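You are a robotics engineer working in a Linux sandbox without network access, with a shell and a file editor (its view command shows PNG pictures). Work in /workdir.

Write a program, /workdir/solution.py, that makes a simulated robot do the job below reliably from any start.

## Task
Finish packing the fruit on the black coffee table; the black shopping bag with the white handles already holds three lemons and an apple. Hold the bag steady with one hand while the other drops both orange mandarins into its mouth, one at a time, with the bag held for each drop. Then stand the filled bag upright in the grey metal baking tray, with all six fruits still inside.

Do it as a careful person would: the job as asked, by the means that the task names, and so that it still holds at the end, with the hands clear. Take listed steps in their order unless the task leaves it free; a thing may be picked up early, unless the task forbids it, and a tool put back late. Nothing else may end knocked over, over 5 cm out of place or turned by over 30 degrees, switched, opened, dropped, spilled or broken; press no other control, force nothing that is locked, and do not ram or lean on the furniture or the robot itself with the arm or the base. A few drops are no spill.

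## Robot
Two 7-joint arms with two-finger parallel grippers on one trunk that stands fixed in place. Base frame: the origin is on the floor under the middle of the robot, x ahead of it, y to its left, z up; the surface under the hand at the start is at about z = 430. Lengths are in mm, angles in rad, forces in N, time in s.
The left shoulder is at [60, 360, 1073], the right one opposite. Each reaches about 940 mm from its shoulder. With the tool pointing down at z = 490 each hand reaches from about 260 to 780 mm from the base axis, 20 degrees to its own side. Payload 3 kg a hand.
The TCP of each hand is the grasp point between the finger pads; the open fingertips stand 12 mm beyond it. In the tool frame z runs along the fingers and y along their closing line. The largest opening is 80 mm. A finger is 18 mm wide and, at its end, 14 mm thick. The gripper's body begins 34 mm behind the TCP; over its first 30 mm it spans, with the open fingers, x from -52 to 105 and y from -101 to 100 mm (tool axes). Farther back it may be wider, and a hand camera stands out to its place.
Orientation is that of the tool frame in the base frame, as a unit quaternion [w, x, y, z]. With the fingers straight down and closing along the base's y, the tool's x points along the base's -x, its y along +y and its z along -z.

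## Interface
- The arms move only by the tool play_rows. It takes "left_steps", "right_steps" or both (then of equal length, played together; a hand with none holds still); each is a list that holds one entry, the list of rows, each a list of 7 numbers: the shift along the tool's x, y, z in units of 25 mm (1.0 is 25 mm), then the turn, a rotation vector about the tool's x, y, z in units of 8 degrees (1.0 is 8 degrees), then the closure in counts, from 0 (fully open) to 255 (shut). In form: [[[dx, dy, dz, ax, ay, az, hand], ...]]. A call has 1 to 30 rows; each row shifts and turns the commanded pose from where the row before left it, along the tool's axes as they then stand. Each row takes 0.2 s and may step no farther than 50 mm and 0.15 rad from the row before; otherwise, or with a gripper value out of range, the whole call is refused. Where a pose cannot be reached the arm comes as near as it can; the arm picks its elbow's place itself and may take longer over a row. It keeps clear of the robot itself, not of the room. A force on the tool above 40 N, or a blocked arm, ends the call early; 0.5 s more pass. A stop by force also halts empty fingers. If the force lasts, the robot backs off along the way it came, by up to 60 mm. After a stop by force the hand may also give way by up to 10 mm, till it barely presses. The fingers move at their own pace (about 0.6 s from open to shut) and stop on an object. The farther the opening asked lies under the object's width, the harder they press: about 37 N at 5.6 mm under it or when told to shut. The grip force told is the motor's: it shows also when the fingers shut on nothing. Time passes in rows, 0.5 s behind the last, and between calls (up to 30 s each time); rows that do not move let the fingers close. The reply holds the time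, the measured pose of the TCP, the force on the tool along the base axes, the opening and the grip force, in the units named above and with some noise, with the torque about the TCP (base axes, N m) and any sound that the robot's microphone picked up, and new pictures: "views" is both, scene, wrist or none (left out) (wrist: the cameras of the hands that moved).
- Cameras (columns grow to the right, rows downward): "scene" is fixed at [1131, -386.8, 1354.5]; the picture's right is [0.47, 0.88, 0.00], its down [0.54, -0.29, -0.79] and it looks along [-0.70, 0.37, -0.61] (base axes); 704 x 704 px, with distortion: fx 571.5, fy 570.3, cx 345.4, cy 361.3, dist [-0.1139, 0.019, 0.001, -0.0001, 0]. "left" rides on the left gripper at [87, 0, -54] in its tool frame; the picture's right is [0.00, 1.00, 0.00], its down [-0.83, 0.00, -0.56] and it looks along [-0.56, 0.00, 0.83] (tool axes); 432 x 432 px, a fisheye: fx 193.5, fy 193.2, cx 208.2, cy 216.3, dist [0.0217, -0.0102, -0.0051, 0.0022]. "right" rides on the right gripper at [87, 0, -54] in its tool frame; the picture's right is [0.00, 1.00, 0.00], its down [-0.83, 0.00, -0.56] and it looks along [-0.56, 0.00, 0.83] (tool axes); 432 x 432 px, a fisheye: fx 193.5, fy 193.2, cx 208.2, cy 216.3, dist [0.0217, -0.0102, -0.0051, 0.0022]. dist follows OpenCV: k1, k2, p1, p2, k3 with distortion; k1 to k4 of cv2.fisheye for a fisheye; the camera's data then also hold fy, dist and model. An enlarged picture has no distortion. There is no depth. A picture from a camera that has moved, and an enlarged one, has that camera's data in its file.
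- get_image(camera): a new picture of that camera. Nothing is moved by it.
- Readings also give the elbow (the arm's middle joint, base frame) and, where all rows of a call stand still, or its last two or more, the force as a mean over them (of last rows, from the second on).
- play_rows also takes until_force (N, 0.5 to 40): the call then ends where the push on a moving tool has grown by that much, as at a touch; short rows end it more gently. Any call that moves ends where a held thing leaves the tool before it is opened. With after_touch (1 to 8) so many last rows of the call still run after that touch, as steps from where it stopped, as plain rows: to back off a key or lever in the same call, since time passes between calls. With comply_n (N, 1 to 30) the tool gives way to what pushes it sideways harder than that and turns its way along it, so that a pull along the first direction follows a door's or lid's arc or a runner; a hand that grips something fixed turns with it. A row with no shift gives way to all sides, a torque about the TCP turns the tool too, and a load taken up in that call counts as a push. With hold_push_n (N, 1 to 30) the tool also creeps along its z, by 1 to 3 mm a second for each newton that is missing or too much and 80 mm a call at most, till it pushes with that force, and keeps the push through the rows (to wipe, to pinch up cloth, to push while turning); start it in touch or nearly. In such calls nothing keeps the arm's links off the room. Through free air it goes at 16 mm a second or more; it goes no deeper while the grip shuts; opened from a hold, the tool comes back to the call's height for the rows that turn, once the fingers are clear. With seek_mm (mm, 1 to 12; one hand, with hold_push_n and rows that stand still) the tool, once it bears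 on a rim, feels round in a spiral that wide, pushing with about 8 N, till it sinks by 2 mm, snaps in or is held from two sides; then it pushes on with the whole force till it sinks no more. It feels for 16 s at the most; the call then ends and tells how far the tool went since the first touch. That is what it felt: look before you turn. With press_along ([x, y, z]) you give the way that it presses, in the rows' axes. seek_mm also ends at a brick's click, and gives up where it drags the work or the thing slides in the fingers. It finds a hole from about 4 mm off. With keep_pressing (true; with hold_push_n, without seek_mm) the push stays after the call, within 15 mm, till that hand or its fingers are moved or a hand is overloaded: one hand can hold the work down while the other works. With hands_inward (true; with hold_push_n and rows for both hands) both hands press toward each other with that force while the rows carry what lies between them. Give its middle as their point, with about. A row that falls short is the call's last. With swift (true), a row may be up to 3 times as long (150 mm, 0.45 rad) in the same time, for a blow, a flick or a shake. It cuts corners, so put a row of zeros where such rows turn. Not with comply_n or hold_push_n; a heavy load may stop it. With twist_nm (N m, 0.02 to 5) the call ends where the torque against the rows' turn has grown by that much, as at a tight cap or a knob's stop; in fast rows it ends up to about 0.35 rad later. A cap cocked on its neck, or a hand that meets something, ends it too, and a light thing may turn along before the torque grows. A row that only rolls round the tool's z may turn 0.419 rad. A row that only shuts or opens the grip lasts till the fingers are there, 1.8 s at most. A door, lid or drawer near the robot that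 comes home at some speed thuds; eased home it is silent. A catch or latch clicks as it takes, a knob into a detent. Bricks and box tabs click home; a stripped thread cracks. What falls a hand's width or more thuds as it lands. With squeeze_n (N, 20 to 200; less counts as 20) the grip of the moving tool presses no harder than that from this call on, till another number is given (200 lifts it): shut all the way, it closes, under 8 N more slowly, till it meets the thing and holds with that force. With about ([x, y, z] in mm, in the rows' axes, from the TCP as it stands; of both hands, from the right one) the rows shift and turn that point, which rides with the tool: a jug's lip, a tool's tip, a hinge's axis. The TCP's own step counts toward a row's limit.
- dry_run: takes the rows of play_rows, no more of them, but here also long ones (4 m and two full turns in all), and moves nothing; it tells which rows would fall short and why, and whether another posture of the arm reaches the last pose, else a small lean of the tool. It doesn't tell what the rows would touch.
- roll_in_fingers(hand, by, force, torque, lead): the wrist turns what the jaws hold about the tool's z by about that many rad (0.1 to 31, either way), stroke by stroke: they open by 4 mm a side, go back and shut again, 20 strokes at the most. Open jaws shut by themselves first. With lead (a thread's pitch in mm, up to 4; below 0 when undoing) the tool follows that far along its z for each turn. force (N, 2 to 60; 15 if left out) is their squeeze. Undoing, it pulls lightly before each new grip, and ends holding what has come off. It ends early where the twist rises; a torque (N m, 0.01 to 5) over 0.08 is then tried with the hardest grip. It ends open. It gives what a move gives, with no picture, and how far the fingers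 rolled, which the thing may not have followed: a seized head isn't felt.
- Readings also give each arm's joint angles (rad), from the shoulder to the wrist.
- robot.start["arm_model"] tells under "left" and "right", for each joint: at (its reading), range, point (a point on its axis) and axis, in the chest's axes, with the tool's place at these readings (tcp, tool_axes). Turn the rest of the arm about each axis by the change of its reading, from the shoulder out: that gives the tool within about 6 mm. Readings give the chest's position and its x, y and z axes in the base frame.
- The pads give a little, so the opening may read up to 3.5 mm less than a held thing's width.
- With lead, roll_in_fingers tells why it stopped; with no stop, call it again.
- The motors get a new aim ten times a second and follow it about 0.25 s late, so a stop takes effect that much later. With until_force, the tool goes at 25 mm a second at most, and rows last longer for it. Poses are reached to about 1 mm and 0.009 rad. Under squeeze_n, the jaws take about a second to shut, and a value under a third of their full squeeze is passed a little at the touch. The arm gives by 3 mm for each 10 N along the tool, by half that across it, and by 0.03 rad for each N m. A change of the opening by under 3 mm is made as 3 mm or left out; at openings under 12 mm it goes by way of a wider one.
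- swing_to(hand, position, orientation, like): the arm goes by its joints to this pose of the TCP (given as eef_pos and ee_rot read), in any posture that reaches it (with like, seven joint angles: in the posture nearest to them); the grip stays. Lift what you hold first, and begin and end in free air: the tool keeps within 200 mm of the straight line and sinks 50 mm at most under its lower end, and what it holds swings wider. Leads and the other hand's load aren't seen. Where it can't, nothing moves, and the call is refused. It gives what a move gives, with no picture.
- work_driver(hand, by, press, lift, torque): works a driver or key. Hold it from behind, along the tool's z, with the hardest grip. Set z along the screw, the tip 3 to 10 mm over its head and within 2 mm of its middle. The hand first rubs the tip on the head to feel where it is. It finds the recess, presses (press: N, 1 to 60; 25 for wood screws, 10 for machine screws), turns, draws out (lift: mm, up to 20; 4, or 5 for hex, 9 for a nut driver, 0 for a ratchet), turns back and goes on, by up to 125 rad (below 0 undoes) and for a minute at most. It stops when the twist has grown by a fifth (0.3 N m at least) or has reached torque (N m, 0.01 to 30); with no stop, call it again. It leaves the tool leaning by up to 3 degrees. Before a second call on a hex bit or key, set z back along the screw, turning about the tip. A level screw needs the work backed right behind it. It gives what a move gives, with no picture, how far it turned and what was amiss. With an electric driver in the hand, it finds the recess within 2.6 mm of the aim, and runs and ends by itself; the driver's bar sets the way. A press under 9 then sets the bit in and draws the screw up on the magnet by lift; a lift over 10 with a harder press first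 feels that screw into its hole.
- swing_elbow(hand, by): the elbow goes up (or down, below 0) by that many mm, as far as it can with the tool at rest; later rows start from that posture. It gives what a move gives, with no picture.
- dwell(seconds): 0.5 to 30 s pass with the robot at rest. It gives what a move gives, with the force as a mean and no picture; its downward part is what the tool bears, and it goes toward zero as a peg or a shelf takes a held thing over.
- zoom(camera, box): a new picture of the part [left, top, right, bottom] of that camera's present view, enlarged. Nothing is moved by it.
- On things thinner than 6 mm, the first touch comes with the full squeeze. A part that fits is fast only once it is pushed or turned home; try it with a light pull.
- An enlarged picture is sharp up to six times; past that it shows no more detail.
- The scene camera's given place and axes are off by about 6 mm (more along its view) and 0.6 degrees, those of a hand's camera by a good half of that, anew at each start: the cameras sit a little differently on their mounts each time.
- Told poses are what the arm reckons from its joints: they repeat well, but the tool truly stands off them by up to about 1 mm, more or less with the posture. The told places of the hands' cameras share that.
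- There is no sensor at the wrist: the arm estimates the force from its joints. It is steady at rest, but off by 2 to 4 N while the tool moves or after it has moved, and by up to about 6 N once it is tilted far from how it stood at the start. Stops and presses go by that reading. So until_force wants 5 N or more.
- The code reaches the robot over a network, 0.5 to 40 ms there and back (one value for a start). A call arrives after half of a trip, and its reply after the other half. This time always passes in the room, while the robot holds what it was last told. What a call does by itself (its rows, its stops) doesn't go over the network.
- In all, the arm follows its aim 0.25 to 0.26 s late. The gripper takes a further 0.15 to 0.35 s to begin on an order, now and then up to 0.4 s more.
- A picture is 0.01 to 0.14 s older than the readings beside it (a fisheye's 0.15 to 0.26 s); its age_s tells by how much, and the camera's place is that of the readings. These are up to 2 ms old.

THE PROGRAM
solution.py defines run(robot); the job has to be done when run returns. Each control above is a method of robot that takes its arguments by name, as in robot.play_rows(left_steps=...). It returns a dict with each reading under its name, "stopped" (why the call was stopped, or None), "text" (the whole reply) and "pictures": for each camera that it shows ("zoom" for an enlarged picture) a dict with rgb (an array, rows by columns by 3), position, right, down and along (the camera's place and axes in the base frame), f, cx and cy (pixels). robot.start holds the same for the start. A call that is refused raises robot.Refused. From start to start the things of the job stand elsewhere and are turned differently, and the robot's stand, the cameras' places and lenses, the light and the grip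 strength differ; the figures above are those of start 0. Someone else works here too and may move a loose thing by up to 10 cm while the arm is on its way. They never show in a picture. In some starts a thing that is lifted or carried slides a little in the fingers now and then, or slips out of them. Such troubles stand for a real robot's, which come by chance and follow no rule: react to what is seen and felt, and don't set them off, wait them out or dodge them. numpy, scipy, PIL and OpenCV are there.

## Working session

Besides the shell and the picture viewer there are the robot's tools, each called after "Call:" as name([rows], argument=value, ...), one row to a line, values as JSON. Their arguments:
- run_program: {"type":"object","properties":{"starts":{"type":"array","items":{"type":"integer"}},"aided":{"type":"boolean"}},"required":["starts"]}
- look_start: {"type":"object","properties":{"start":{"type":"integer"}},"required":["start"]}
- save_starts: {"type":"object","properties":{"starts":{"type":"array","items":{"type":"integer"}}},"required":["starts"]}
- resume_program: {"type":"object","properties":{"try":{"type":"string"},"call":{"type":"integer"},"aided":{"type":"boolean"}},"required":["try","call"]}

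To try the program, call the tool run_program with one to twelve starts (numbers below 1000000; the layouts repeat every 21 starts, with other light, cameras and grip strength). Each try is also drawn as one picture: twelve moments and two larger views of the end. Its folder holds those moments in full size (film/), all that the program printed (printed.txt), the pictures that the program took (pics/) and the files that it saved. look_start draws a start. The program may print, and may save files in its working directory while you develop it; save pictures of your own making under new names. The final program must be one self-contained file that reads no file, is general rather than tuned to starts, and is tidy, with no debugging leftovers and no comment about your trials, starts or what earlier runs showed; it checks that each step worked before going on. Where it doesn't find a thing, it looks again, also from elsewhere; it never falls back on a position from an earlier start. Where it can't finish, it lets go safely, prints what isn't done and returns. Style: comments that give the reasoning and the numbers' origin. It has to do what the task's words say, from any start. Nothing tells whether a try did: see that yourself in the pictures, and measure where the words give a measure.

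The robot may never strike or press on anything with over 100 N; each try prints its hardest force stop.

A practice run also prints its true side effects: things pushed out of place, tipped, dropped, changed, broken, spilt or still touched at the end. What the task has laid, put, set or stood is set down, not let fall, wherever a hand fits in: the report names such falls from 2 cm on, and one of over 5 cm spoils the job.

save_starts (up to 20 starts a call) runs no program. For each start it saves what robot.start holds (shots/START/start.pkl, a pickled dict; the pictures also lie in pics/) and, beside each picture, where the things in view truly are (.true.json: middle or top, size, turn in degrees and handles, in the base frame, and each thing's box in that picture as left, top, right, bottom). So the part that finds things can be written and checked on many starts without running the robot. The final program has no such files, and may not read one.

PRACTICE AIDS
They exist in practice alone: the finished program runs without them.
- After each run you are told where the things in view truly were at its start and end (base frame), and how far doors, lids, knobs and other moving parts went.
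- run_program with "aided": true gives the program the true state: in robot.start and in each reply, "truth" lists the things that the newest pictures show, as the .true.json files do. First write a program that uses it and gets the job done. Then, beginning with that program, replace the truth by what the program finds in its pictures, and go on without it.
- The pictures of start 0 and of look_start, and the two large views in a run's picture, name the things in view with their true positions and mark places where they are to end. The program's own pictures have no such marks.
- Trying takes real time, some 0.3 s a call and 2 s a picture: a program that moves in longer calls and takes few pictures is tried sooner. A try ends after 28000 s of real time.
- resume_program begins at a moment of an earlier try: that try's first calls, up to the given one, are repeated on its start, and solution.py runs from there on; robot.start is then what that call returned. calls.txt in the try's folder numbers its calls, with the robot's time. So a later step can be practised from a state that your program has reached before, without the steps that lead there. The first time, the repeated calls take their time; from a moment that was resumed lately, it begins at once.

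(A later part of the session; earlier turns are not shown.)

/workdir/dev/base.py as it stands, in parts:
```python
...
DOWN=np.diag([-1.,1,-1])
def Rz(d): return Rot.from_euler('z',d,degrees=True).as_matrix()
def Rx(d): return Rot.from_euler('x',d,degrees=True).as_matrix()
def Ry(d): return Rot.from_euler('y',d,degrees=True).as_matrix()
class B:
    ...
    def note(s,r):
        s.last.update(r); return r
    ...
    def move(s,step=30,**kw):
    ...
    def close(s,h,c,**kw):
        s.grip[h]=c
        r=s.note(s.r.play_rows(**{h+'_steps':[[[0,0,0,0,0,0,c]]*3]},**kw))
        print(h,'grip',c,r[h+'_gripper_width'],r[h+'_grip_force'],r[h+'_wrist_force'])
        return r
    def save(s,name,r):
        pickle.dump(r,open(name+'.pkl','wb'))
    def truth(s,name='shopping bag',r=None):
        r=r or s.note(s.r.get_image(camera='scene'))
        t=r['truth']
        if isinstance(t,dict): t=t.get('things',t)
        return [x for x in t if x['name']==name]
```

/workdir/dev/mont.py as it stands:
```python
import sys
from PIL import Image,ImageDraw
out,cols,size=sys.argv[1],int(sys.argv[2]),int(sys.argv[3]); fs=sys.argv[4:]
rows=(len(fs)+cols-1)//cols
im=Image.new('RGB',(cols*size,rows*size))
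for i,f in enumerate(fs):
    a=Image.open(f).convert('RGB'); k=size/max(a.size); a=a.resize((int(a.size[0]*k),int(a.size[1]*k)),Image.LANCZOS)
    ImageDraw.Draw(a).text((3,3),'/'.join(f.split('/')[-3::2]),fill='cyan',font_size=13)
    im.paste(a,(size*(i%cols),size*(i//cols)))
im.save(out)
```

View /workdir/dev/v.png

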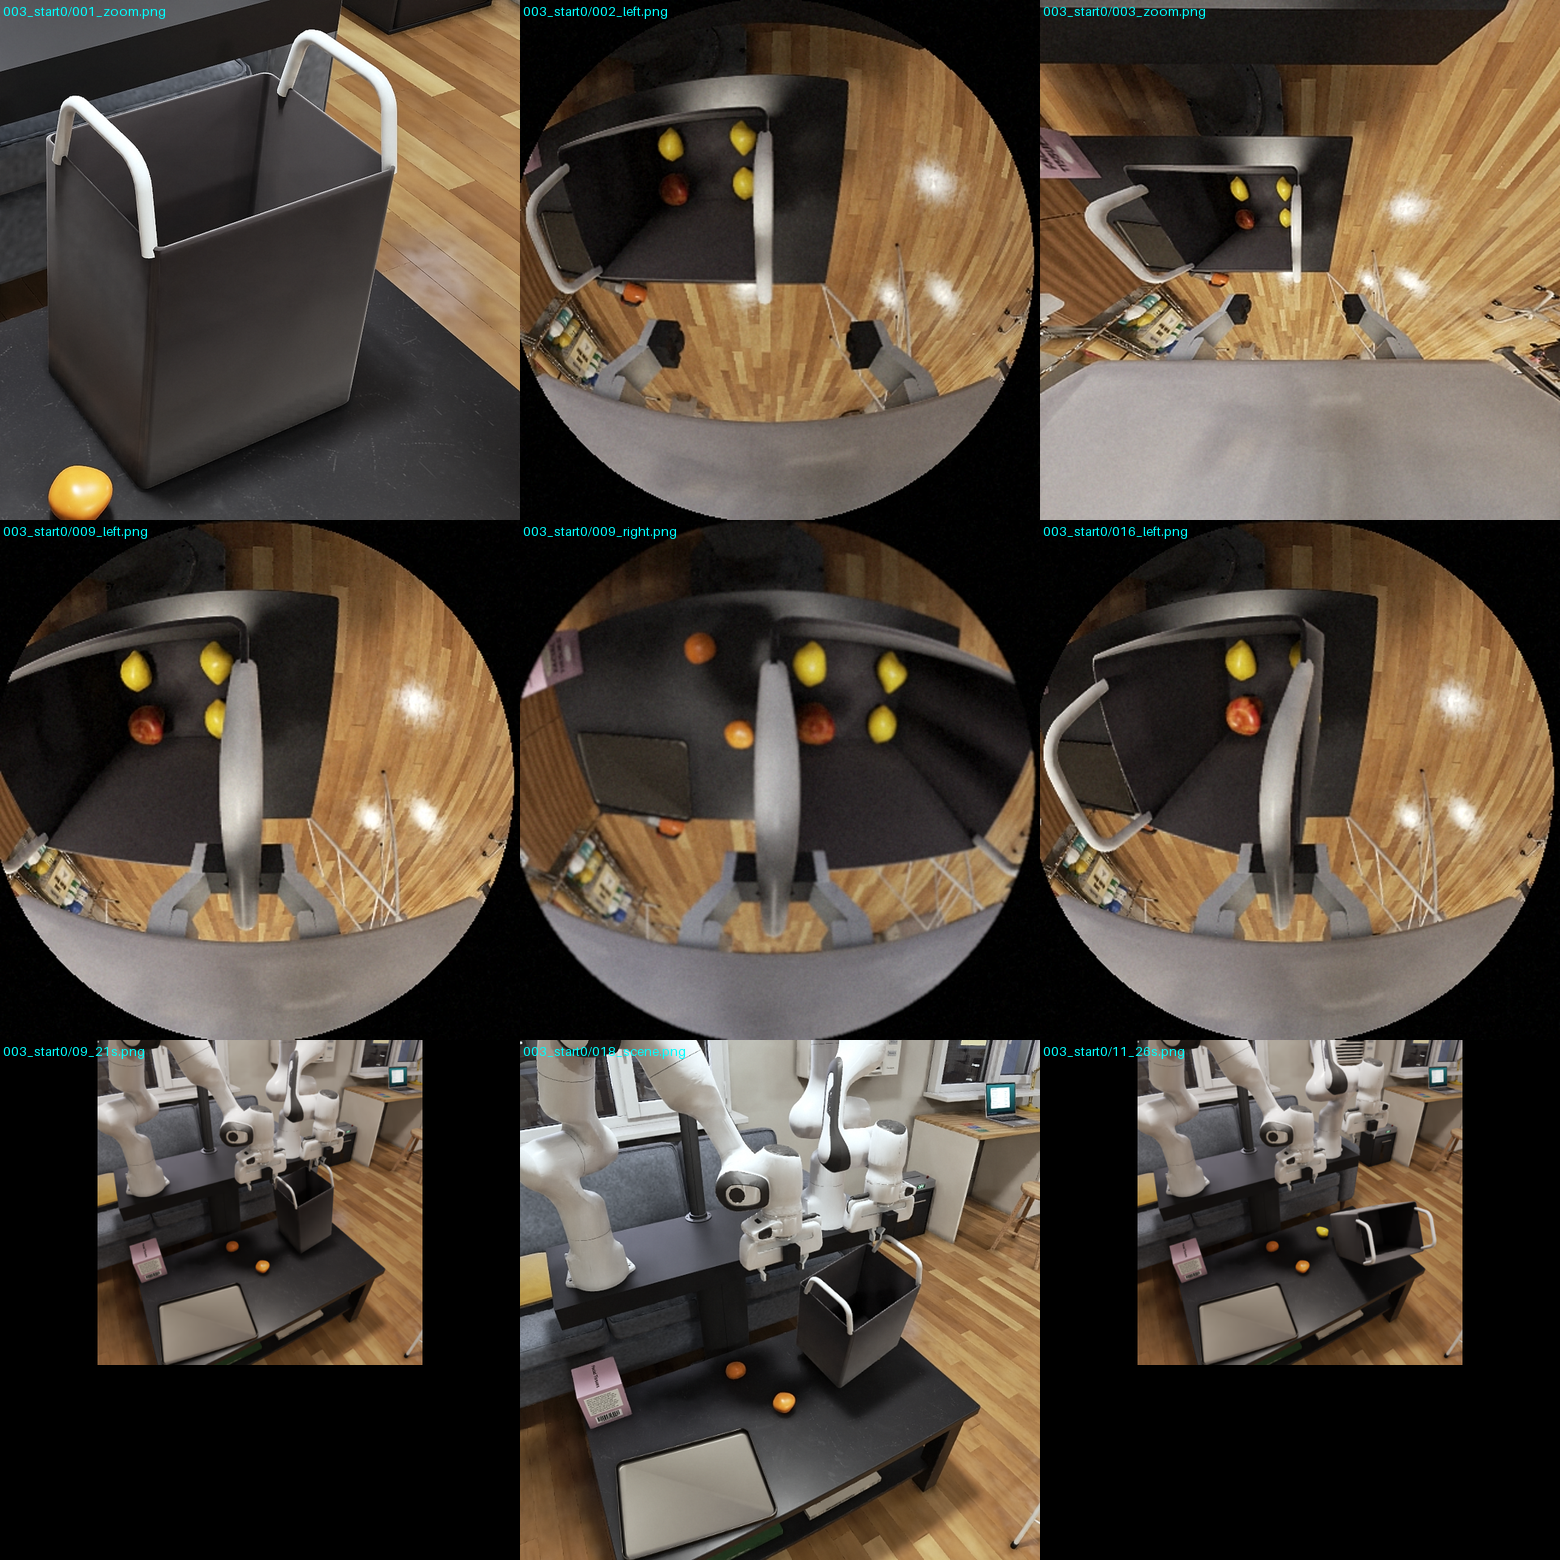

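```bash
cd /workdir; cat > dev/cam.py <<'E'
import numpy as np, cv2, pickle, json
from PIL import Image
np.set_printoptions(precision=1,suppress=True,linewidth=200)
def load(path):
    p=json.load(open(path+'.json')); p['rgb']=np.array(Image.open(path+'.png').convert('RGB'))
    for k in ('position','right','down','along'): p[k]=np.array(p[k],float)
    return p
def project(p,X):
    X=np.asarray(X,float); d=X-p['position']; x,y,z=d@p['right'],d@p['down'],d@p['along']
    m=p.get('model'); k=p.get('dist')
    if m=='fisheye':
        r=np.hypot(x,y)+1e-9; t=np.arctan2(r,z); t2=t*t
        td=t*(1+t2*(k[0]+t2*(k[1]+t2*(k[2]+t2*k[3])))); u,v=x/r*td,y/r*td
    else:
        u,v=x/z,y/z
        if m=='radial':
            r2=u*u+v*v; g=1+r2*(k[0]+r2*(k[1]+r2*k[4]))
            u,v=u*g+2*k[2]*u*v+k[3]*(r2+2*u*u),v*g+k[2]*(r2+2*v*v)+2*k[3]*u*v
    return np.stack([p['cx']+p['f']*u,p['cy']+p.get('fy',p['f'])*v],-1)
def ray(p,uv):
    uv=np.asarray(uv,float).reshape(-1,1,2); K=np.array([[p['f'],0,p['cx']],[0,p.get('fy',p['f']),p['cy']],[0,0,1]])
    m=p.get('model')
    if m=='fisheye': n=cv2.fisheye.undistortPoints(uv,K,np.array(p['dist'],float))
    else: n=cv2.undistortPoints(uv,K,np.array(p['dist'],float) if m else None)
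    n=n.reshape(-1,2); d=n[:,:1]*p['right']+n[:,1:]*p['down']+p['along']
    return d/np.linalg.norm(d,axis=1,keepdims=True)
def at_z(p,uv,z):
    d=ray(p,uv); return p['position']+d*((z-p['position'][2])/d[:,2])[:,None]
def on_plane(p,uv,ax,val):
    d=ray(p,uv); return p['position']+d*((val-p['position'][ax])/d[:,ax])[:,None]
def ortho(p,o,ex,ey,w,h,s=1.):
    g=np.stack(np.meshgrid(np.arange(w),np.arange(h)),-1)*s
    X=np.array(o)+g[...,:1]*np.array(ex)+g[...,1:]*np.array(ey)
    uv=project(p,X).astype(np.float32)
    return cv2.remap(p['rgb'],uv[...,0],uv[...,1],cv2.INTER_CUBIC)
E
cat > dev/t1.py <<'E'
from cam import *
R='../runs/003_start0/pics/'
def grid(im,s):
    im=(255*(im/255.)**0.6).astype(np.uint8).copy()
    for i in range(0,im.shape[1],int(50/s)): im[::4,i]=(255,0,0)
    for i in range(0,im.shape[0],int(50/s)): im[i,::4]=(255,0,0)
    return im
z=load(R+'001_zoom'); l=load(R+'002_left'); r=load(R+'002_right')
ims=[grid(ortho(z,[371-150,180-127,850],[1,0,0],[0,0,-1],600,900,.5),.5),
     grid(ortho(z,[371+97,180-150,850],[0,1,0],[0,0,-1],600,900,.5),.5),
     np.vstack([grid(ortho(l,[371-150,180-127,850],[1,0,0],[0,0,-1],600,450,.5),.5),grid(ortho(r,[371-150,180+127,850],[1,0,0],[0,0,-1],600,450,.5),.5)])]
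Image.fromarray(np.hstack(ims)).save('v.png')
E
cd dev; python3 t1.py
```

```text
(no output)
```

View /workdir/dev/v.png

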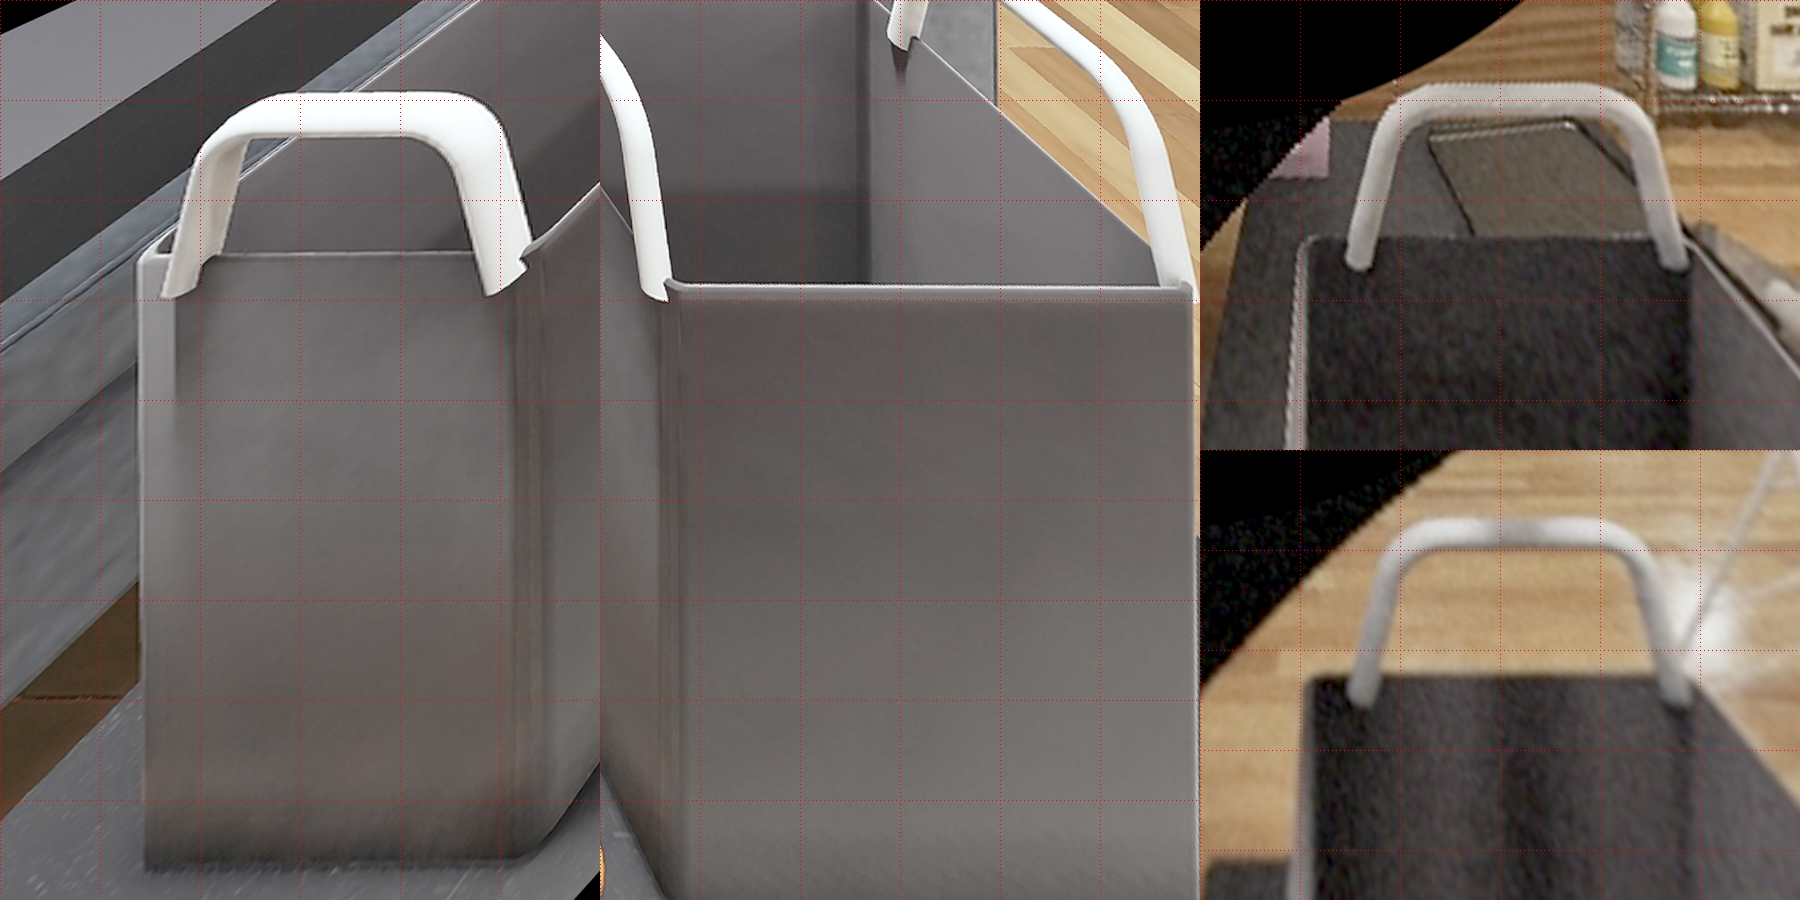

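```bash
cd /workdir; cat dev/base.py > solution.py; cat >> solution.py <<'E'
def run(robot):
    b=B(robot)
    T=robot.start['truth']
    bag=np.array([t for t in T if t['name']=='shopping bag'][0]['centre'])
    tray=[t for t in T if t['name']=='baking sheet'][0]
    ms=[np.array(t['centre']) for t in T if t['name']=='mandarin']
    RL=Rx(-30)@DOWN
    hl=np.array([bag[0]+9,bag[1]+127,800])
    b.move(left=(hl-80*RL[:,2],RL),right=(np.array([tray['centre'][0]-100,tray['centre'][1],750]),Ry(25)@DOWN),views='wrist')
    robot.zoom(camera='right',box=[108,110,308,310])
    b.move(left=(hl,RL),step=15); b.close('left',255)
    for m in ms:
        R=Rz(-90)@DOWN if 0 else Rz(90)@DOWN
        R=Rx(15)@R
        b.move(right=(m-R[:,2]*150+[0,0,250],R))
        r=b.move(right=(m-R[:,2]*120,R),views='both')
        b.move(right=(m,R),step=15); b.close('right',255,squeeze_n=20)
        b.move(right=(m-R[:,2]*120,R),views='wrist')
        b.move(right=(np.array([bag[0],bag[1]-200,880]),R))
        b.move(right=(np.array([bag[0],bag[1]-10,880]),R))
        b.move(right=(np.array([bag[0],bag[1]-10,770]),R),views='both',step=15)
        b.grip['right']=0
        r=b.note(robot.play_rows(right_steps=[[[0,0,0,0,0,0,0]]*3],views='wrist')); print([l for l in r['text'].split('\n') if 'heard' in l], r['truth'])
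        b.move(right=(np.array([bag[0],bag[1]-10,880]),R),views='wrist')
        b.move(right=(np.array([bag[0],bag[1]-200,880]),R))
    b.close('left',0)
    b.move(left=(hl-80*RL[:,2],RL)); b.move(left=(np.array([450,500,1000]),DOWN))
    R=Rz(90)@DOWN
    g=np.array([bag[0]+98,bag[1],731-22])
    b.move(right=(g+[0,0,170],R),squeeze_n=200); b.move(right=(g,R),step=15); b.close('right',255,views='both')
    print(b.truth())
    b.move(right=(g+[0,0,45],R),step=5,views='both'); print(b.truth()); print(robot.dwell(seconds=3)['text']); print(b.truth())
    Q=Rz(tray['yaw']-90); e=np.array(tray['centre'])+Q@[98,0,0]; e[2]=g[2]+45
    b.move(right=(e,Q@R),step=15,views='both'); print(b.truth())
    b.move(right=(e-[0,0,45],Q@R),step=5,views='both',until_force=12); print(b.truth())
    b.close('right',0)
    b.move(right=(e+[0,0,150],Q@R),views='both'); print(b.truth())
E
```

```text
(no output)
```

Call:
run_program(starts=[0], aided=true)

```text
start 0: the program ran to its end; ended at 86 s after 44 calls; force stops 0; side effects: none; picture: runs/004_start0/film.png
truly, at the start (base frame, mm): shopping bag middle [371.0, 180.0, 619.0], turned 0.0 degrees; mandarin middle [464.0, -14.0, 454.0], turned 3.0 degrees; mandarin middle [289.0, -79.0, 454.0], turned -33.0 degrees; baking sheet middle [581.0, -319.0, 439.0], turned 81.0 degrees
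truly, at the end (base frame, mm): shopping bag middle [584.0, -308.0, 623.0], turned -9.0 degrees; mandarin middle [596.0, -264.0, 465.0], turned -5.0 degrees; mandarin middle [592.0, -355.0, 467.0], turned 12.0 degrees; baking sheet middle [581.0, -319.0, 439.0], turned 81.0 degrees; apple middle [628.0, -405.0, 472.0], turned -3.0 degrees; lemon middle [643.0, -331.0, 465.0], turned -36.0 degrees
centre': [372.0, 192.0, 619.0], 'size': [200.0, 270.0, 379.0], 'yaw': 0.0, 'tilt': 0, 'foot_top_z': [430.0, 809.0]}]
right to [469. 180. 754.] err [-0.1 -0.2 -3.6] 0.007 F [0.5, -0.9, -8.2] T [0.37, -0.69, -0.19] w 4.3 q [1.264, 0.916, -0.382, 1.621, 0.473, 0.695, -0.927] None
[{'name': 'shopping bag', 'centre': [375.0, 191.0, 652.0], 'size': [200.0, 270.0, 379.0], 'yaw': 0.0, 'tilt': 3, 'foot_top_z': [458.0, 846.0]}]
clock: 72.9
left_eef_pos: [449.8, 500.1, 1000.6]
left_ee_rot: [0.001, 0.0, 1.0, -0.003]
left_wrist_force: [0.7, 1.4, -0.5]
left_mean force: [0.74, 1.43, -0.46]
left_torque: [-0.25, 0.14, -0.03]
left_gripper_width: 79.6
left_grip_force: 0.0
left_joint angles: [-0.236, -0.309, -0.112, 2.599, -0.038, 0.85, -0.316]
left_elbow: [40.1, 365.2, 1398.9]
right_eef_pos: [469.0, 180.0, 750.5]
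right_ee_rot: [-0.001, 0.709, -0.705, 0.002]
right_wrist_force: [0.3, -0.9, -8.0]
right_mean force: [0.35, -0.86, -7.97]
right_torque: [0.35, -0.64, -0.19]
right_gripper_width: 4.3
right_grip_force: 36.7
right_joint angles: [1.264, 0.918, -0.382, 1.62, 0.473, 0.696, -0.927]
right_elbow: [178.8, -86.0, 1204.0]
chest position: [0.1, -0.1, 1073.0]
chest axes: [[1.0, 0.0, -0.0001], [0.0, 1.0, 0.0], [0.0001, 0.0, 1.0]]
[{'name': 'shopping bag', 'centre': [376.0, 191.0, 652.0], 'size': [200.0, 270.0, 379.0], 'yaw': 0.0, 'tilt': 3, 'foot_top_z': [457.0, 846.0]}]
right to [ 677.8 -334.3  754. ] err [-0.7  0.3 -1.4] 0.006 F [-0.6, -1.2, -5.9] T [0.16, -0.64, -0.06] w 3.5 q [0.504, 0.806, -0.459, 1.878, 0.592, 0.6, -1.745] None
[{'name': 'shopping bag', 'centre': [587.0, -309.0, 654.0], 'size': [200.0, 270.0, 379.0], 'yaw': -9.0, 'tilt': 3, 'foot_top_z': [460.0, 849.0]}]
right to [ 677.8 -334.3  709. ] err [ 1.1 -0.2  8. ] 0.014 F [-0.3, -0.7, -3.8] T [-0.07, -0.44, -0.03] w 3.1 q [0.459, 0.885, -0.408, 1.824, 0.606, 0.574, -1.754] stopped in row 9 (right hand): the force on the tool changed by as much as was asked; the commanded pose now lies on the row's line, as far along as the tool got
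[{'name': 'shopping bag', 'centre': [584.0, -308.0, 623.0], 'size': [200.0, 270.0, 379.0], 'yaw': -9.0, 'tilt': 0, 'foot_top_z': [434.0, 813.0]}]
right grip 0 80.0 0.0 [-0.1, -0.7, 0.8]
right to [ 677.8 -334.3  904. ] err [-1.  -0.6  0.2] 0.004 F [1.8, 0.4, 0.5] T [0.0, 0.18, -0.01] w 80.0 q [0.602, 0.492, -0.599, 1.948, 0.38, 0.812, -1.62] None
[{'name': 'shopping bag', 'centre': [584.0, -308.0, 623.0], 'size': [200.0, 270.0, 379.0], 'yaw': -9.0, 'tilt': 0, 'foot_top_z': [434.0, 813.0]}]
```

```bash
cd /workdir; R=runs/004_start0; grep "^left \|^right \|^\[" $R/printed.txt | cut -c1-260 | head -42; ls $R/pics/*.png | xargs -n1 basename | tr '\n' ' '
```

```text
left to [380.  347.  869.3] err [-0.2 -0.4 -0.3] 0.000 F [1.6, 1.0, -0.2] T [-0.1, 0.28, -0.03] w 80.0 q [0.103, -0.162, -0.229, 2.878, 0.838, 0.674, -0.852] None
right to [ 481. -319.  750.] err [-0.3  0.  -0.3] 0.002 F [0.5, -0.2, -0.6] T [-0.02, 0.03, 0.32] w 80.0 q [0.087, 0.504, 0.0, 2.299, 0.054, 0.773, 0.04] None
left to [380. 307. 800.] err [ 0.1  0.  -0.2] 0.003 F [1.5, 0.5, 0.6] T [-0.24, 0.26, -0.08] w 80.0 q [0.209, 0.126, -0.14, 2.798, 1.279, 0.564, -1.147] None
left grip 255 12.1 36.7 [1.2, 4.8, 4.1]
right to [464.  -52.8 848.9] err [-0.2 -0.2 -0.3] 0.007 F [-1.1, -1.0, -0.1] T [0.0, 0.06, 0.03] w 80.0 q [-0.035, 0.318, 0.632, 2.471, 0.106, 0.269, -1.112] None
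right to [464.  -45.1 569.9] err [-0.6  1.4  0.1] 0.006 F [-0.5, -0.8, 0.7] T [-0.04, 0.19, 0.12] w 80.0 q [0.293, 1.131, 0.258, 2.063, -0.101, -0.138, -1.077] None
right to [464. -14. 454.] err [0.3 0.  0.1] 0.006 F [-0.5, -1.3, 1.7] T [-0.04, 0.08, 0.21] w 80.0 q [0.394, 1.492, 0.227, 1.662, -0.103, -0.115, -1.061] None
right grip 255 55.8 17.2 [-0.9, -1.7, 2.2]
right to [464.  -45.1 569.9] err [-0.4 -0.  -0.8] 0.003 F [-0.1, 0.6, -1.7] T [-0.12, 0.03, -0.1] w 55.8 q [0.302, 1.131, 0.244, 2.063, -0.134, -0.143, -1.044] None
right to [371. -20. 880.] err [ 0.3 -1.6  0. ] 0.004 F [-0.5, -0.5, -1.5] T [0.02, 0.18, -0.04] w 55.8 q [-0.124, 0.106, 0.941, 2.642, 0.358, 0.264, -1.103] None
right to [371. 170. 880.] err [0.3 1.1 1. ] 0.005 F [-0.1, -2.0, -0.1] T [0.09, 0.14, -0.01] w 55.8 q [0.48, 0.463, 0.534, 2.142, -0.192, 0.382, -0.461] None
right to [371. 170. 770.] err [ 0.9  0.  -0.5] 0.005 F [0.8, -0.5, 0.3] T [-0.06, 0.1, 0.2] w 55.8 q [0.623, 0.707, 0.358, 2.077, -0.314, 0.192, -0.394] None
['heard: thud'] [{'name': 'shopping bag', 'centre': [370.0, 182.0, 620.0], 'size': [200.0, 270.0, 379.0], 'yaw': 0.0, 'tilt': 1, 'foot_top_z': [429.0, 811.0]}, {'name': 'mandarin', 'centre': [340.0, 198.0, 471.0], 'size': [60.0, 57.0, 48.0], 'yaw': 27.0, 'tilt
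right to [371. 170. 880.] err [-0.6  0.3  0.4] 0.004 F [0.8, -2.3, -0.6] T [0.2, 0.0, 0.07] w 79.6 q [0.476, 0.461, 0.538, 2.142, -0.199, 0.391, -0.454] None
right to [371. -20. 880.] err [-0.7 -0.3  0.6] 0.007 F [-0.3, 0.6, 0.0] T [-0.12, 0.13, 0.03] w 79.6 q [-0.164, 0.112, 0.979, 2.642, 0.319, 0.264, -1.07] None
right to [ 289.  -117.8  848.9] err [ 0.5 -0.4  0.5] 0.012 F [0.2, -0.5, 0.0] T [0.05, 0.08, -0.07] w 79.6 q [-0.084, -0.162, 1.073, 2.909, 1.306, 0.288, -1.826] None
right to [ 289.  -110.1  569.9] err [-2.6  0.4 -1.1] 0.009 F [-0.9, -0.9, 2.7] T [0.03, 0.1, 0.17] w 79.6 q [1.306, 1.021, -0.284, 2.29, 2.393, 0.518, -2.812] None
right to [289. -79. 454.] err [ 0.3  1.4 -0.3] 0.004 F [-0.6, -1.1, 0.8] T [-0.06, -0.01, 0.14] w 79.6 q [1.307, 1.374, -0.237, 1.916, 2.463, 0.503, -2.77] None
right grip 255 55.8 17.2 [-1.0, -0.8, 0.3]
right to [ 289.  -110.1  569.9] err [ 0.  -0.9 -1. ] 0.005 F [0.3, -0.4, 0.3] T [-0.2, 0.25, 0.02] w 55.8 q [1.297, 1.019, -0.286, 2.292, 2.41, 0.525, -2.831] None
right to [371. -20. 880.] err [-0.5  1.   0.5] 0.010 F [-1.6, -0.7, -1.6] T [-0.02, -0.13, -0.12] w 55.8 q [1.33, 0.08, -0.464, 2.608, 0.661, 0.335, -1.319] None
right to [371. 170. 880.] err [1.2 0.1 0.3] 0.008 F [-2.1, -2.0, -1.6] T [0.06, -0.24, 0.01] w 55.8 q [1.429, 0.435, -0.389, 2.108, 0.656, 0.466, -1.042] None
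right to [371. 170. 770.] err [ 0.2 -0.3  0.4] 0.003 F [-0.3, 0.1, 0.2] T [-0.19, 0.03, 0.05] w 55.8 q [1.299, 0.677, -0.215, 2.021, 0.864, 0.319, -1.229] None
['heard: thud'] [{'name': 'shopping bag', 'centre': [370.0, 184.0, 620.0], 'size': [200.0, 270.0, 379.0], 'yaw': 0.0, 'tilt': 1, 'foot_top_z': [428.0, 812.0]}, {'name': 'mandarin', 'centre': [366.0, 117.0, 496.0], 'size': [60.0, 57.0, 48.0], 'yaw': 50.0, 'tilt
right to [371. 170. 880.] err [ 0.1 -0.9  0.6] 0.006 F [0.1, -0.3, 0.1] T [-0.06, 0.05, -0.15] w 79.6 q [1.433, 0.433, -0.391, 2.11, 0.653, 0.475, -1.047] None
right to [371. -20. 880.] err [-1.4  0.9  0. ] 0.003 F [0.7, 0.9, 1.8] T [-0.19, 0.23, 0.07] w 79.6 q [1.326, 0.08, -0.456, 2.613, 0.689, 0.321, -1.333] None
left grip 0 79.6 0.1 [1.8, 0.0, 0.3]
left to [380.  347.  869.3] err [-0.1 -1.2 -1.5] 0.000 F [1.9, 1.1, -0.7] T [-0.12, 0.07, -0.26] w 79.6 q [0.106, -0.159, -0.229, 2.878, 0.845, 0.672, -0.857] None
left to [ 450.  500. 1000.] err [-0.2  0.2  0.7] 0.006 F [-0.1, 0.1, -0.4] T [-0.11, 0.01, -0.07] w 79.6 q [-0.236, -0.309, -0.112, 2.597, -0.038, 0.852, -0.316] None
right to [469. 180. 879.] err [ 0.3 -0.1  0.1] 0.005 F [0.1, -0.8, 1.1] T [-0.14, -0.06, 0.09] w 79.6 q [1.326, 0.679, -0.473, 1.681, 0.386, 0.876, -0.874] None
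right to [469. 180. 709.] err [ 0.6  0.2 -0.1] 0.006 F [0.4, 0.0, 1.6] T [-0.05, 0.09, -0.01] w 79.6 q [1.248, 1.012, -0.363, 1.567, 0.508, 0.654, -0.934] None
right grip 255 3.9 37.2 [-1.7, -3.6, 8.0]
[{'name': 'shopping bag', 'centre': [372.0, 192.0, 619.0], 'size': [200.0, 270.0, 379.0], 'yaw': 0.0, 'tilt': 0, 'foot_top_z': [430.0, 809.0]}]
right to [469. 180. 754.] err [-0.1 -0.2 -3.6] 0.007 F [0.5, -0.9, -8.2] T [0.37, -0.69, -0.19] w 4.3 q [1.264, 0.916, -0.382, 1.621, 0.473, 0.695, -0.927] None
[{'name': 'shopping bag', 'centre': [375.0, 191.0, 652.0], 'size': [200.0, 270.0, 379.0], 'yaw': 0.0, 'tilt': 3, 'foot_top_z': [458.0, 846.0]}]
[{'name': 'shopping bag', 'centre': [376.0, 191.0, 652.0], 'size': [200.0, 270.0, 379.0], 'yaw': 0.0, 'tilt': 3, 'foot_top_z': [457.0, 846.0]}]
right to [ 677.8 -334.3  754. ] err [-0.7  0.3 -1.4] 0.006 F [-0.6, -1.2, -5.9] T [0.16, -0.64, -0.06] w 3.5 q [0.504, 0.806, -0.459, 1.878, 0.592, 0.6, -1.745] None
[{'name': 'shopping bag', 'centre': [587.0, -309.0, 654.0], 'size': [200.0, 270.0, 379.0], 'yaw': -9.0, 'tilt': 3, 'foot_top_z': [460.0, 849.0]}]
right to [ 677.8 -334.3  709. ] err [ 1.1 -0.2  8. ] 0.014 F [-0.3, -0.7, -3.8] T [-0.07, -0.44, -0.03] w 3.1 q [0.459, 0.885, -0.408, 1.824, 0.606, 0.574, -1.754] stopped in row 9 (right hand): the force on the tool changed by as much as was asked; the comman
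[{'name': 'shopping bag', 'centre': [584.0, -308.0, 623.0], 'size': [200.0, 270.0, 379.0], 'yaw': -9.0, 'tilt': 0, 'foot_top_z': [434.0, 813.0]}]
right grip 0 80.0 0.0 [-0.1, -0.7, 0.8]
right to [ 677.8 -334.3  904. ] err [-1.  -0.6  0.2] 0.004 F [1.8, 0.4, 0.5] T [0.0, 0.18, -0.01] w 80.0 q [0.602, 0.492, -0.599, 1.948, 0.38, 0.812, -1.62] None
000_left.png 000_right.png 000_scene.png 001_left.png 001_right.png 002_zoom.png 007_right.png 007_scene.png 010_right.png 014_right.png 014_scene.png 015_right.png 016_right.png 020_right.png 020_scene.png 023_right.png 027_right.png 027_scene.png 028_right.png 029_right.png 038_right.png 038_scene.png 039_scene.png 040_right.png 040_scene.png 041_scene.png 043_scene.png 044_right.png 044_scene.png 045_scene.png 046_right.png 046_scene.png 047_scene.png 049_right.png 049_scene.png 050_scene.png 
```

View /workdir/runs/004_start0/film.png

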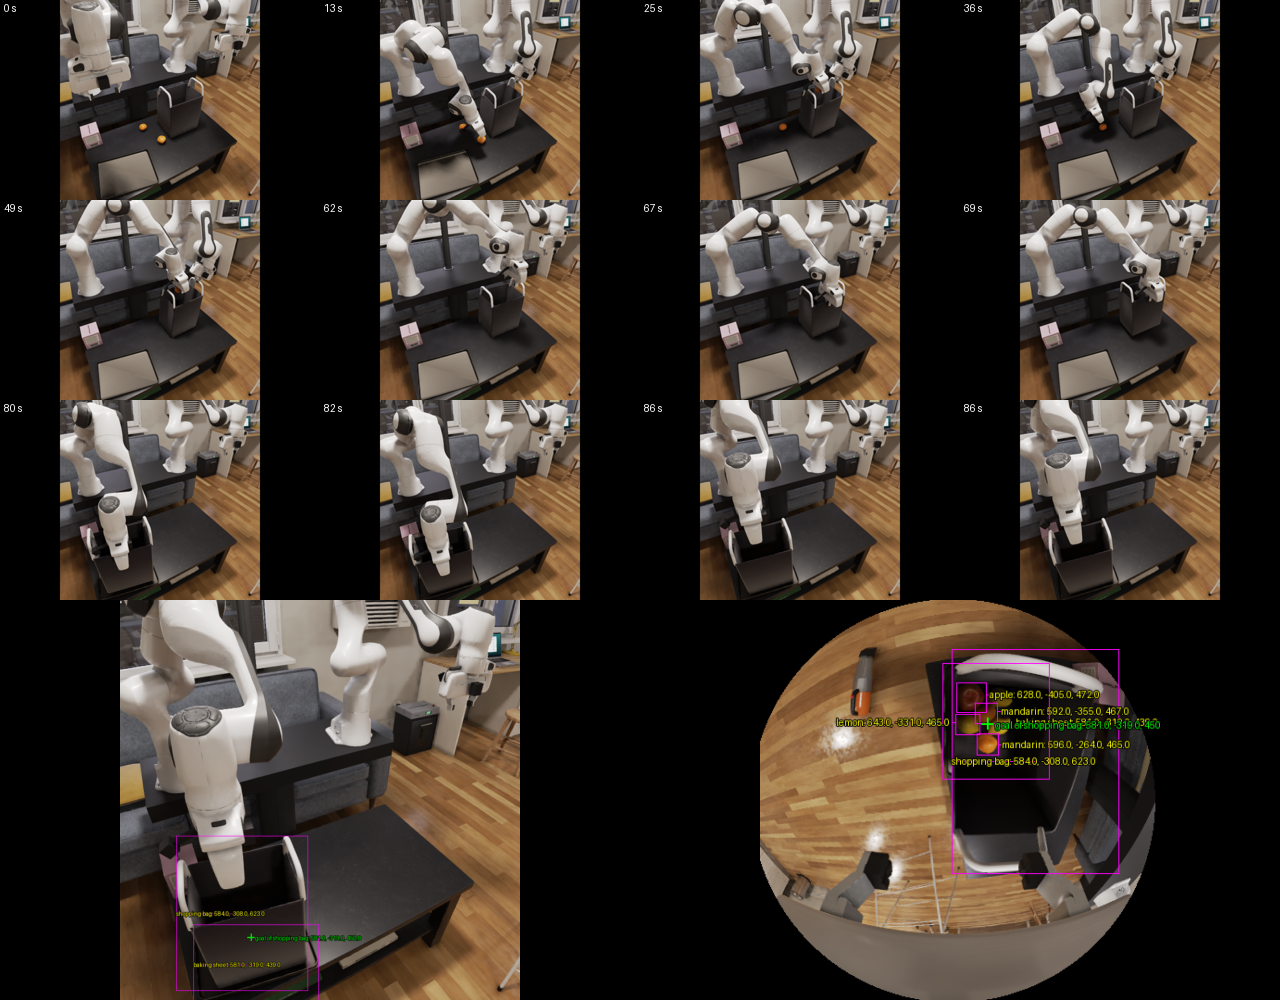

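```bash
cd /workdir; R=runs/004_start0; python3 dev/mont.py dev/v.png 4 432 $R/pics/{001_right,002_zoom,007_right,010_right,014_right,029_right,038_right,044_right}.png
cat > dev/t2.py <<'E'
import pickle,numpy as np,re
from scipy.spatial.transform import Rotation as Rot
np.set_printoptions(precision=2,suppress=True,linewidth=200)
exec(open('base.py').read()); np.set_printoptions(precision=2)
st=pickle.load(open('../shots/0/start.pkl','rb')); m=st['arm_model']['right']
P=np.array(m['point'])+[0,0,1073]; A=np.array(m['axis']); A/=np.linalg.norm(A,axis=1)[:,None]; q0=np.array(m['at'])
def fk(q):
    R=np.eye(3); t=np.zeros(3); ps=[];ax=[]
    for i in range(7):
        ps.append(R@P[i]+t); ax.append(R@A[i])
        Q=Rot.from_rotvec(A[i]*(q[i]-q0[i])).as_matrix()
        t=t+R@(P[i]-Q@P[i]); R=R@Q
    p=R@(np.array(m['tcp'])+[0,0,1073])+t
    J=np.vstack([np.cross(ax,p-np.array(ps)).T/1000,np.array(ax).T])
    return p,R@np.array(m['tool_axes']).T,J
def go(q,p1,R1,n=60):
    p0,R0,_=fk(q); w=Rot.from_matrix(R0.T@R1).as_rotvec()
    for i in range(1,n+1):
        pt=p0+(p1-p0)*i/n; Rt=R0@Rot.from_rotvec(w*i/n).as_matrix()
        for k in range(2):
            p,R,J=fk(q); e=np.r_[(pt-p)/1000,Rot.from_matrix(Rt@R.T).as_rotvec()]
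            q=q+J.T@np.linalg.solve(J@J.T+1e-5*np.eye(6),e)
    return q
L=[l for l in open('../runs/004_start0/printed.txt') if l.startswith('right to')]
Ra=Rx(15)@Rz(90)@DOWN; Rb=Rz(90)@DOWN
Rs=[Ry(25)@DOWN]+[Ra]*18+[Rb]*3+[Rz(-9)@Rb]*3
q=q0
for l,R in zip(L,Rs):
    p=np.array(re.search(r'to \[(.*?)\]',l)[1].split(),float); qq=np.array(eval(re.search(r' q (\[.*?\])',l)[1]))
    print(p,qq,go(q,p,R)-qq, fk(qq)[0]-p); q=qq
E
cd dev; python3 t2.py
```

```text
[ 481. -319.  750.] [0.09 0.5  0.   2.3  0.05 0.77 0.04] [ 0.  0. -0. -0.  0.  0. -0.] [0.01 0.21 0.32]
[464.  -52.8 848.9] [-0.04  0.32  0.63  2.47  0.11  0.27 -1.11] [-0.01  0.    0.01 -0.    0.01  0.   -0.01] [ 0.23 -0.25  0.08]
[464.  -45.1 569.9] [ 0.29  1.13  0.26  2.06 -0.1  -0.14 -1.08] [ 0.01 -0.   -0.    0.    0.04 -0.01 -0.04] [-0.93  0.86 -0.28]
[464. -14. 454.] [ 0.39  1.49  0.23  1.66 -0.1  -0.12 -1.06] [-0.   -0.    0.    0.    0.01  0.   -0.02] [ 0.17 -0.84 -0.35]
[464.  -45.1 569.9] [ 0.3   1.13  0.24  2.06 -0.13 -0.14 -1.04] [-0.   -0.    0.    0.    0.02  0.   -0.01] [-0.99 -0.42 -1.18]
[371. -20. 880.] [-0.12  0.11  0.94  2.64  0.36  0.26 -1.1 ] [-0.1   0.02  0.09  0.   -0.07 -0.01  0.05] [ 0.48 -1.69  0.41]
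[371. 170. 880.] [ 0.48  0.46  0.53  2.14 -0.19  0.38 -0.46] [ 0.01 -0.   -0.01 -0.    0.    0.    0.  ] [-0.5   0.73  0.09]
[371. 170. 770.] [ 0.62  0.71  0.36  2.08 -0.31  0.19 -0.39] [ 0.01 -0.   -0.01  0.    0.    0.    0.  ] [ 0.08  0.32 -0.64]
[371. 170. 880.] [ 0.48  0.46  0.54  2.14 -0.2   0.39 -0.45] [ 0.01  0.   -0.01 -0.    0.   -0.    0.  ] [-0.94 -0.32  0.52]
[371. -20. 880.] [-0.16  0.11  0.98  2.64  0.32  0.26 -1.07] [ 0.    0.01 -0.   -0.    0.01 -0.01 -0.01] [-0.36 -0.4   0.7 ]
[ 289.  -117.8  848.9] [-0.08 -0.16  1.07  2.91  1.31  0.29 -1.83] [ 0.01  0.   -0.01 -0.   -0.02  0.    0.01] [ 0.25 -0.68  0.21]
[ 289.  -110.1  569.9] [ 1.31  1.02 -0.28  2.29  2.39  0.52 -2.81] [-0.42 -0.04  0.27 -0.07  0.15 -0.2  -0.42] [-2.93 -0.33 -1.46]
[289. -79. 454.] [ 1.31  1.37 -0.24  1.92  2.46  0.5  -2.77] [-0.   -0.    0.    0.    0.01 -0.   -0.  ] [ 0.21  0.97 -0.4 ]
[ 289.  -110.1  569.9] [ 1.3   1.02 -0.29  2.29  2.41  0.53 -2.83] [ 0.01 -0.   -0.01  0.   -0.01  0.    0.02] [ 0.14 -1.37 -0.82]
[371. -20. 880.] [ 1.33  0.08 -0.46  2.61  0.66  0.34 -1.32] [ 0.03  0.   -0.03  0.    0.03 -0.01 -0.02] [-0.81  0.75  0.2 ]
[371. 170. 880.] [ 1.43  0.43 -0.39  2.11  0.66  0.47 -1.04] [-0.   -0.    0.   -0.   -0.01  0.01  0.01] [2.24 0.12 0.99]
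[371. 170. 770.] [ 1.3   0.68 -0.21  2.02  0.86  0.32 -1.23] [-0.  0.  0.  0. -0. -0. -0.] [-0.22  0.29  0.51]
[371. 170. 880.] [ 1.43  0.43 -0.39  2.11  0.65  0.47 -1.05] [ 0.    0.   -0.   -0.   -0.    0.    0.01] [-0.6  -0.43  0.49]
[371. -20. 880.] [ 1.33  0.08 -0.46  2.61  0.69  0.32 -1.33] [ 0.01  0.   -0.01 -0.   -0.01  0.   -0.  ] [-0.93 -0.03 -0.46]
[469. 180. 879.] [ 1.33  0.68 -0.47  1.68  0.39  0.88 -0.87] [ 0.02  0.   -0.02 -0.    0.01  0.   -0.01] [ 0.85 -0.95 -0.83]
[469. 180. 709.] [ 1.25  1.01 -0.36  1.57  0.51  0.65 -0.93] [-0.01 -0.    0.01  0.   -0.01  0.    0.  ] [ 0.97  0.32 -0.03]
[469. 180. 754.] [ 1.26  0.92 -0.38  1.62  0.47  0.69 -0.93] [ 0.01 -0.   -0.01  0.    0.01  0.01 -0.  ] [ 0.11  0.26 -2.81]
[ 677.8 -334.3  754. ] [ 0.5   0.81 -0.46  1.88  0.59  0.6  -1.75] [-0.01 -0.01  0.01  0.   -0.01 -0.   -0.  ] [-0.71 -0.35 -1.5 ]
[ 677.8 -334.3  709. ] [ 0.46  0.89 -0.41  1.82  0.61  0.57 -1.75] [ 0.    0.02  0.    0.    0.03 -0.03 -0.02] [1.3  1.11 8.34]
[ 677.8 -334.3  904. ] [ 0.6   0.49 -0.6   1.95  0.38  0.81 -1.62] [ 0.02  0.01 -0.02 -0.01  0.01  0.01 -0.01] [-1.6  -0.6   0.23]
```

View /workdir/dev/v.png

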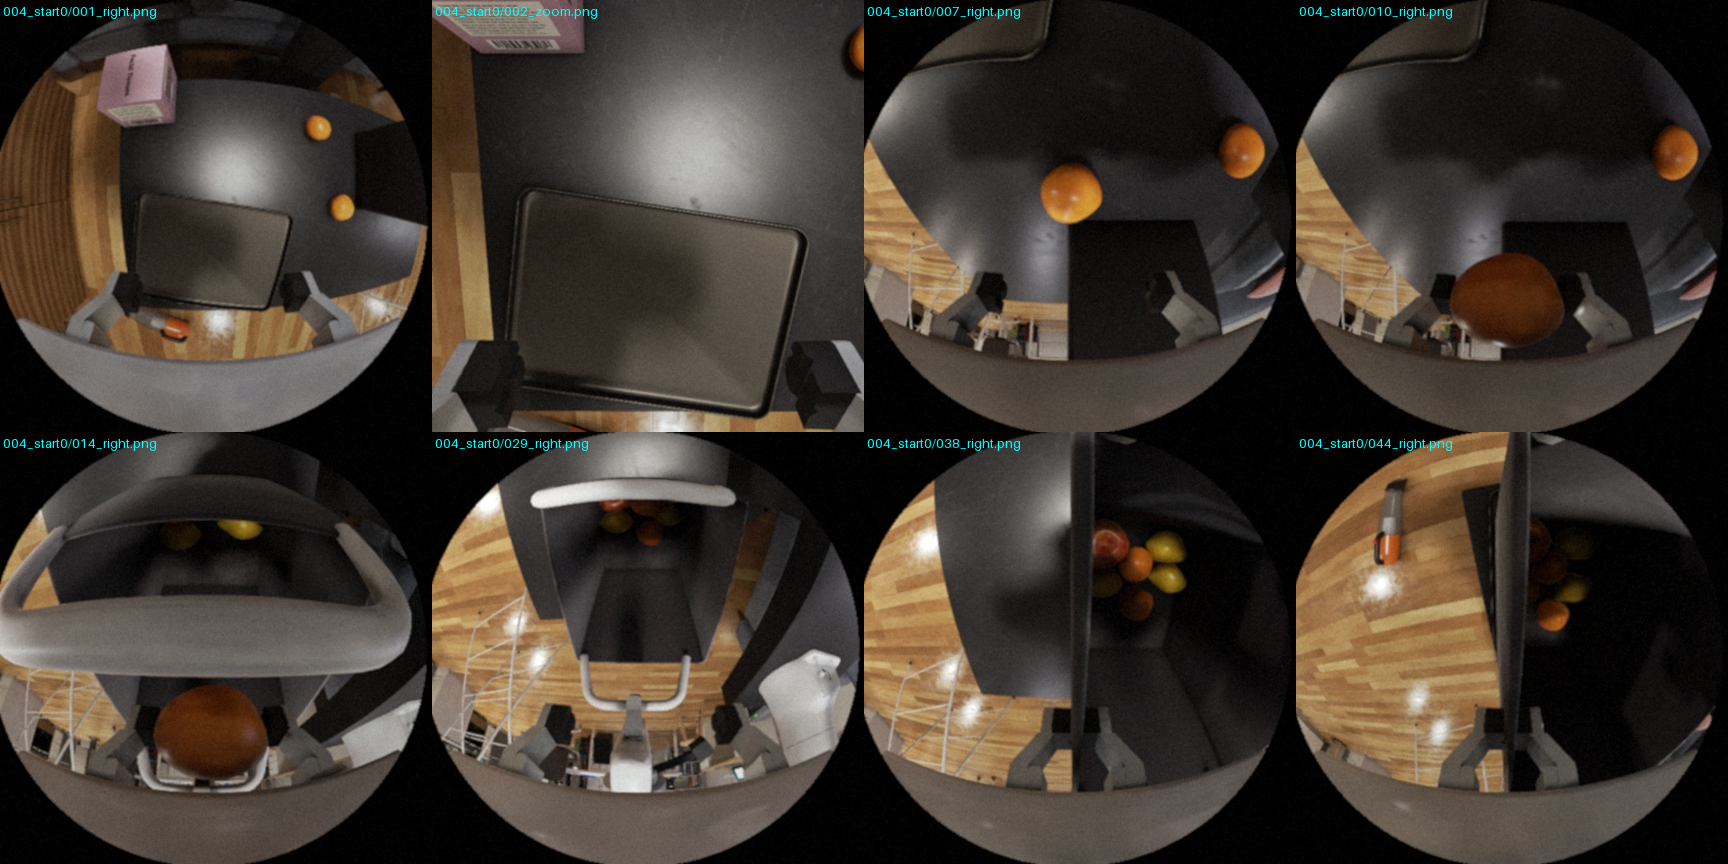

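```bash
cd /workdir; R=runs/004_start0; cat $R/pics/014_right.json; echo; cat $R/pics/038_right.json; echo; python3 - <<'E'
from PIL import Image
R='/workdir/runs/004_start0/pics/'
im=Image.new('RGB',(1500,750))
im.paste(Image.open(R+'014_scene.png').crop((280,130,560,410)).resize((750,750),Image.LANCZOS),(0,0))
im.paste(Image.open(R+'038_scene.png').crop((300,150,580,430)).resize((750,750),Image.LANCZOS),(750,0))
im.save('/workdir/dev/v.png')
E
```

```text
{"position": [372.5, 73.6, 798.8], "right": [-1.0, -0.0021, -0.0006], "down": [-0.0018, 0.6487, 0.761], "along": [-0.0013, 0.761, -0.6487], "f": 193.5, "cx": 208.2, "cy": 216.3, "fy": 193.2, "dist": [0.0217, -0.0102, -0.0051, 0.0022], "model": "fisheye", "age_s": 0.162}
{"position": [469.9, 94.6, 766.6], "right": [-1.0, 0.0031, -0.0045], "down": [-0.0, 0.8257, 0.564], "along": [0.0055, 0.564, -0.8257], "f": 193.5, "cx": 208.2, "cy": 216.3, "fy": 193.2, "dist": [0.0217, -0.0102, -0.0051, 0.0022], "model": "fisheye", "age_s": 0.159}
```

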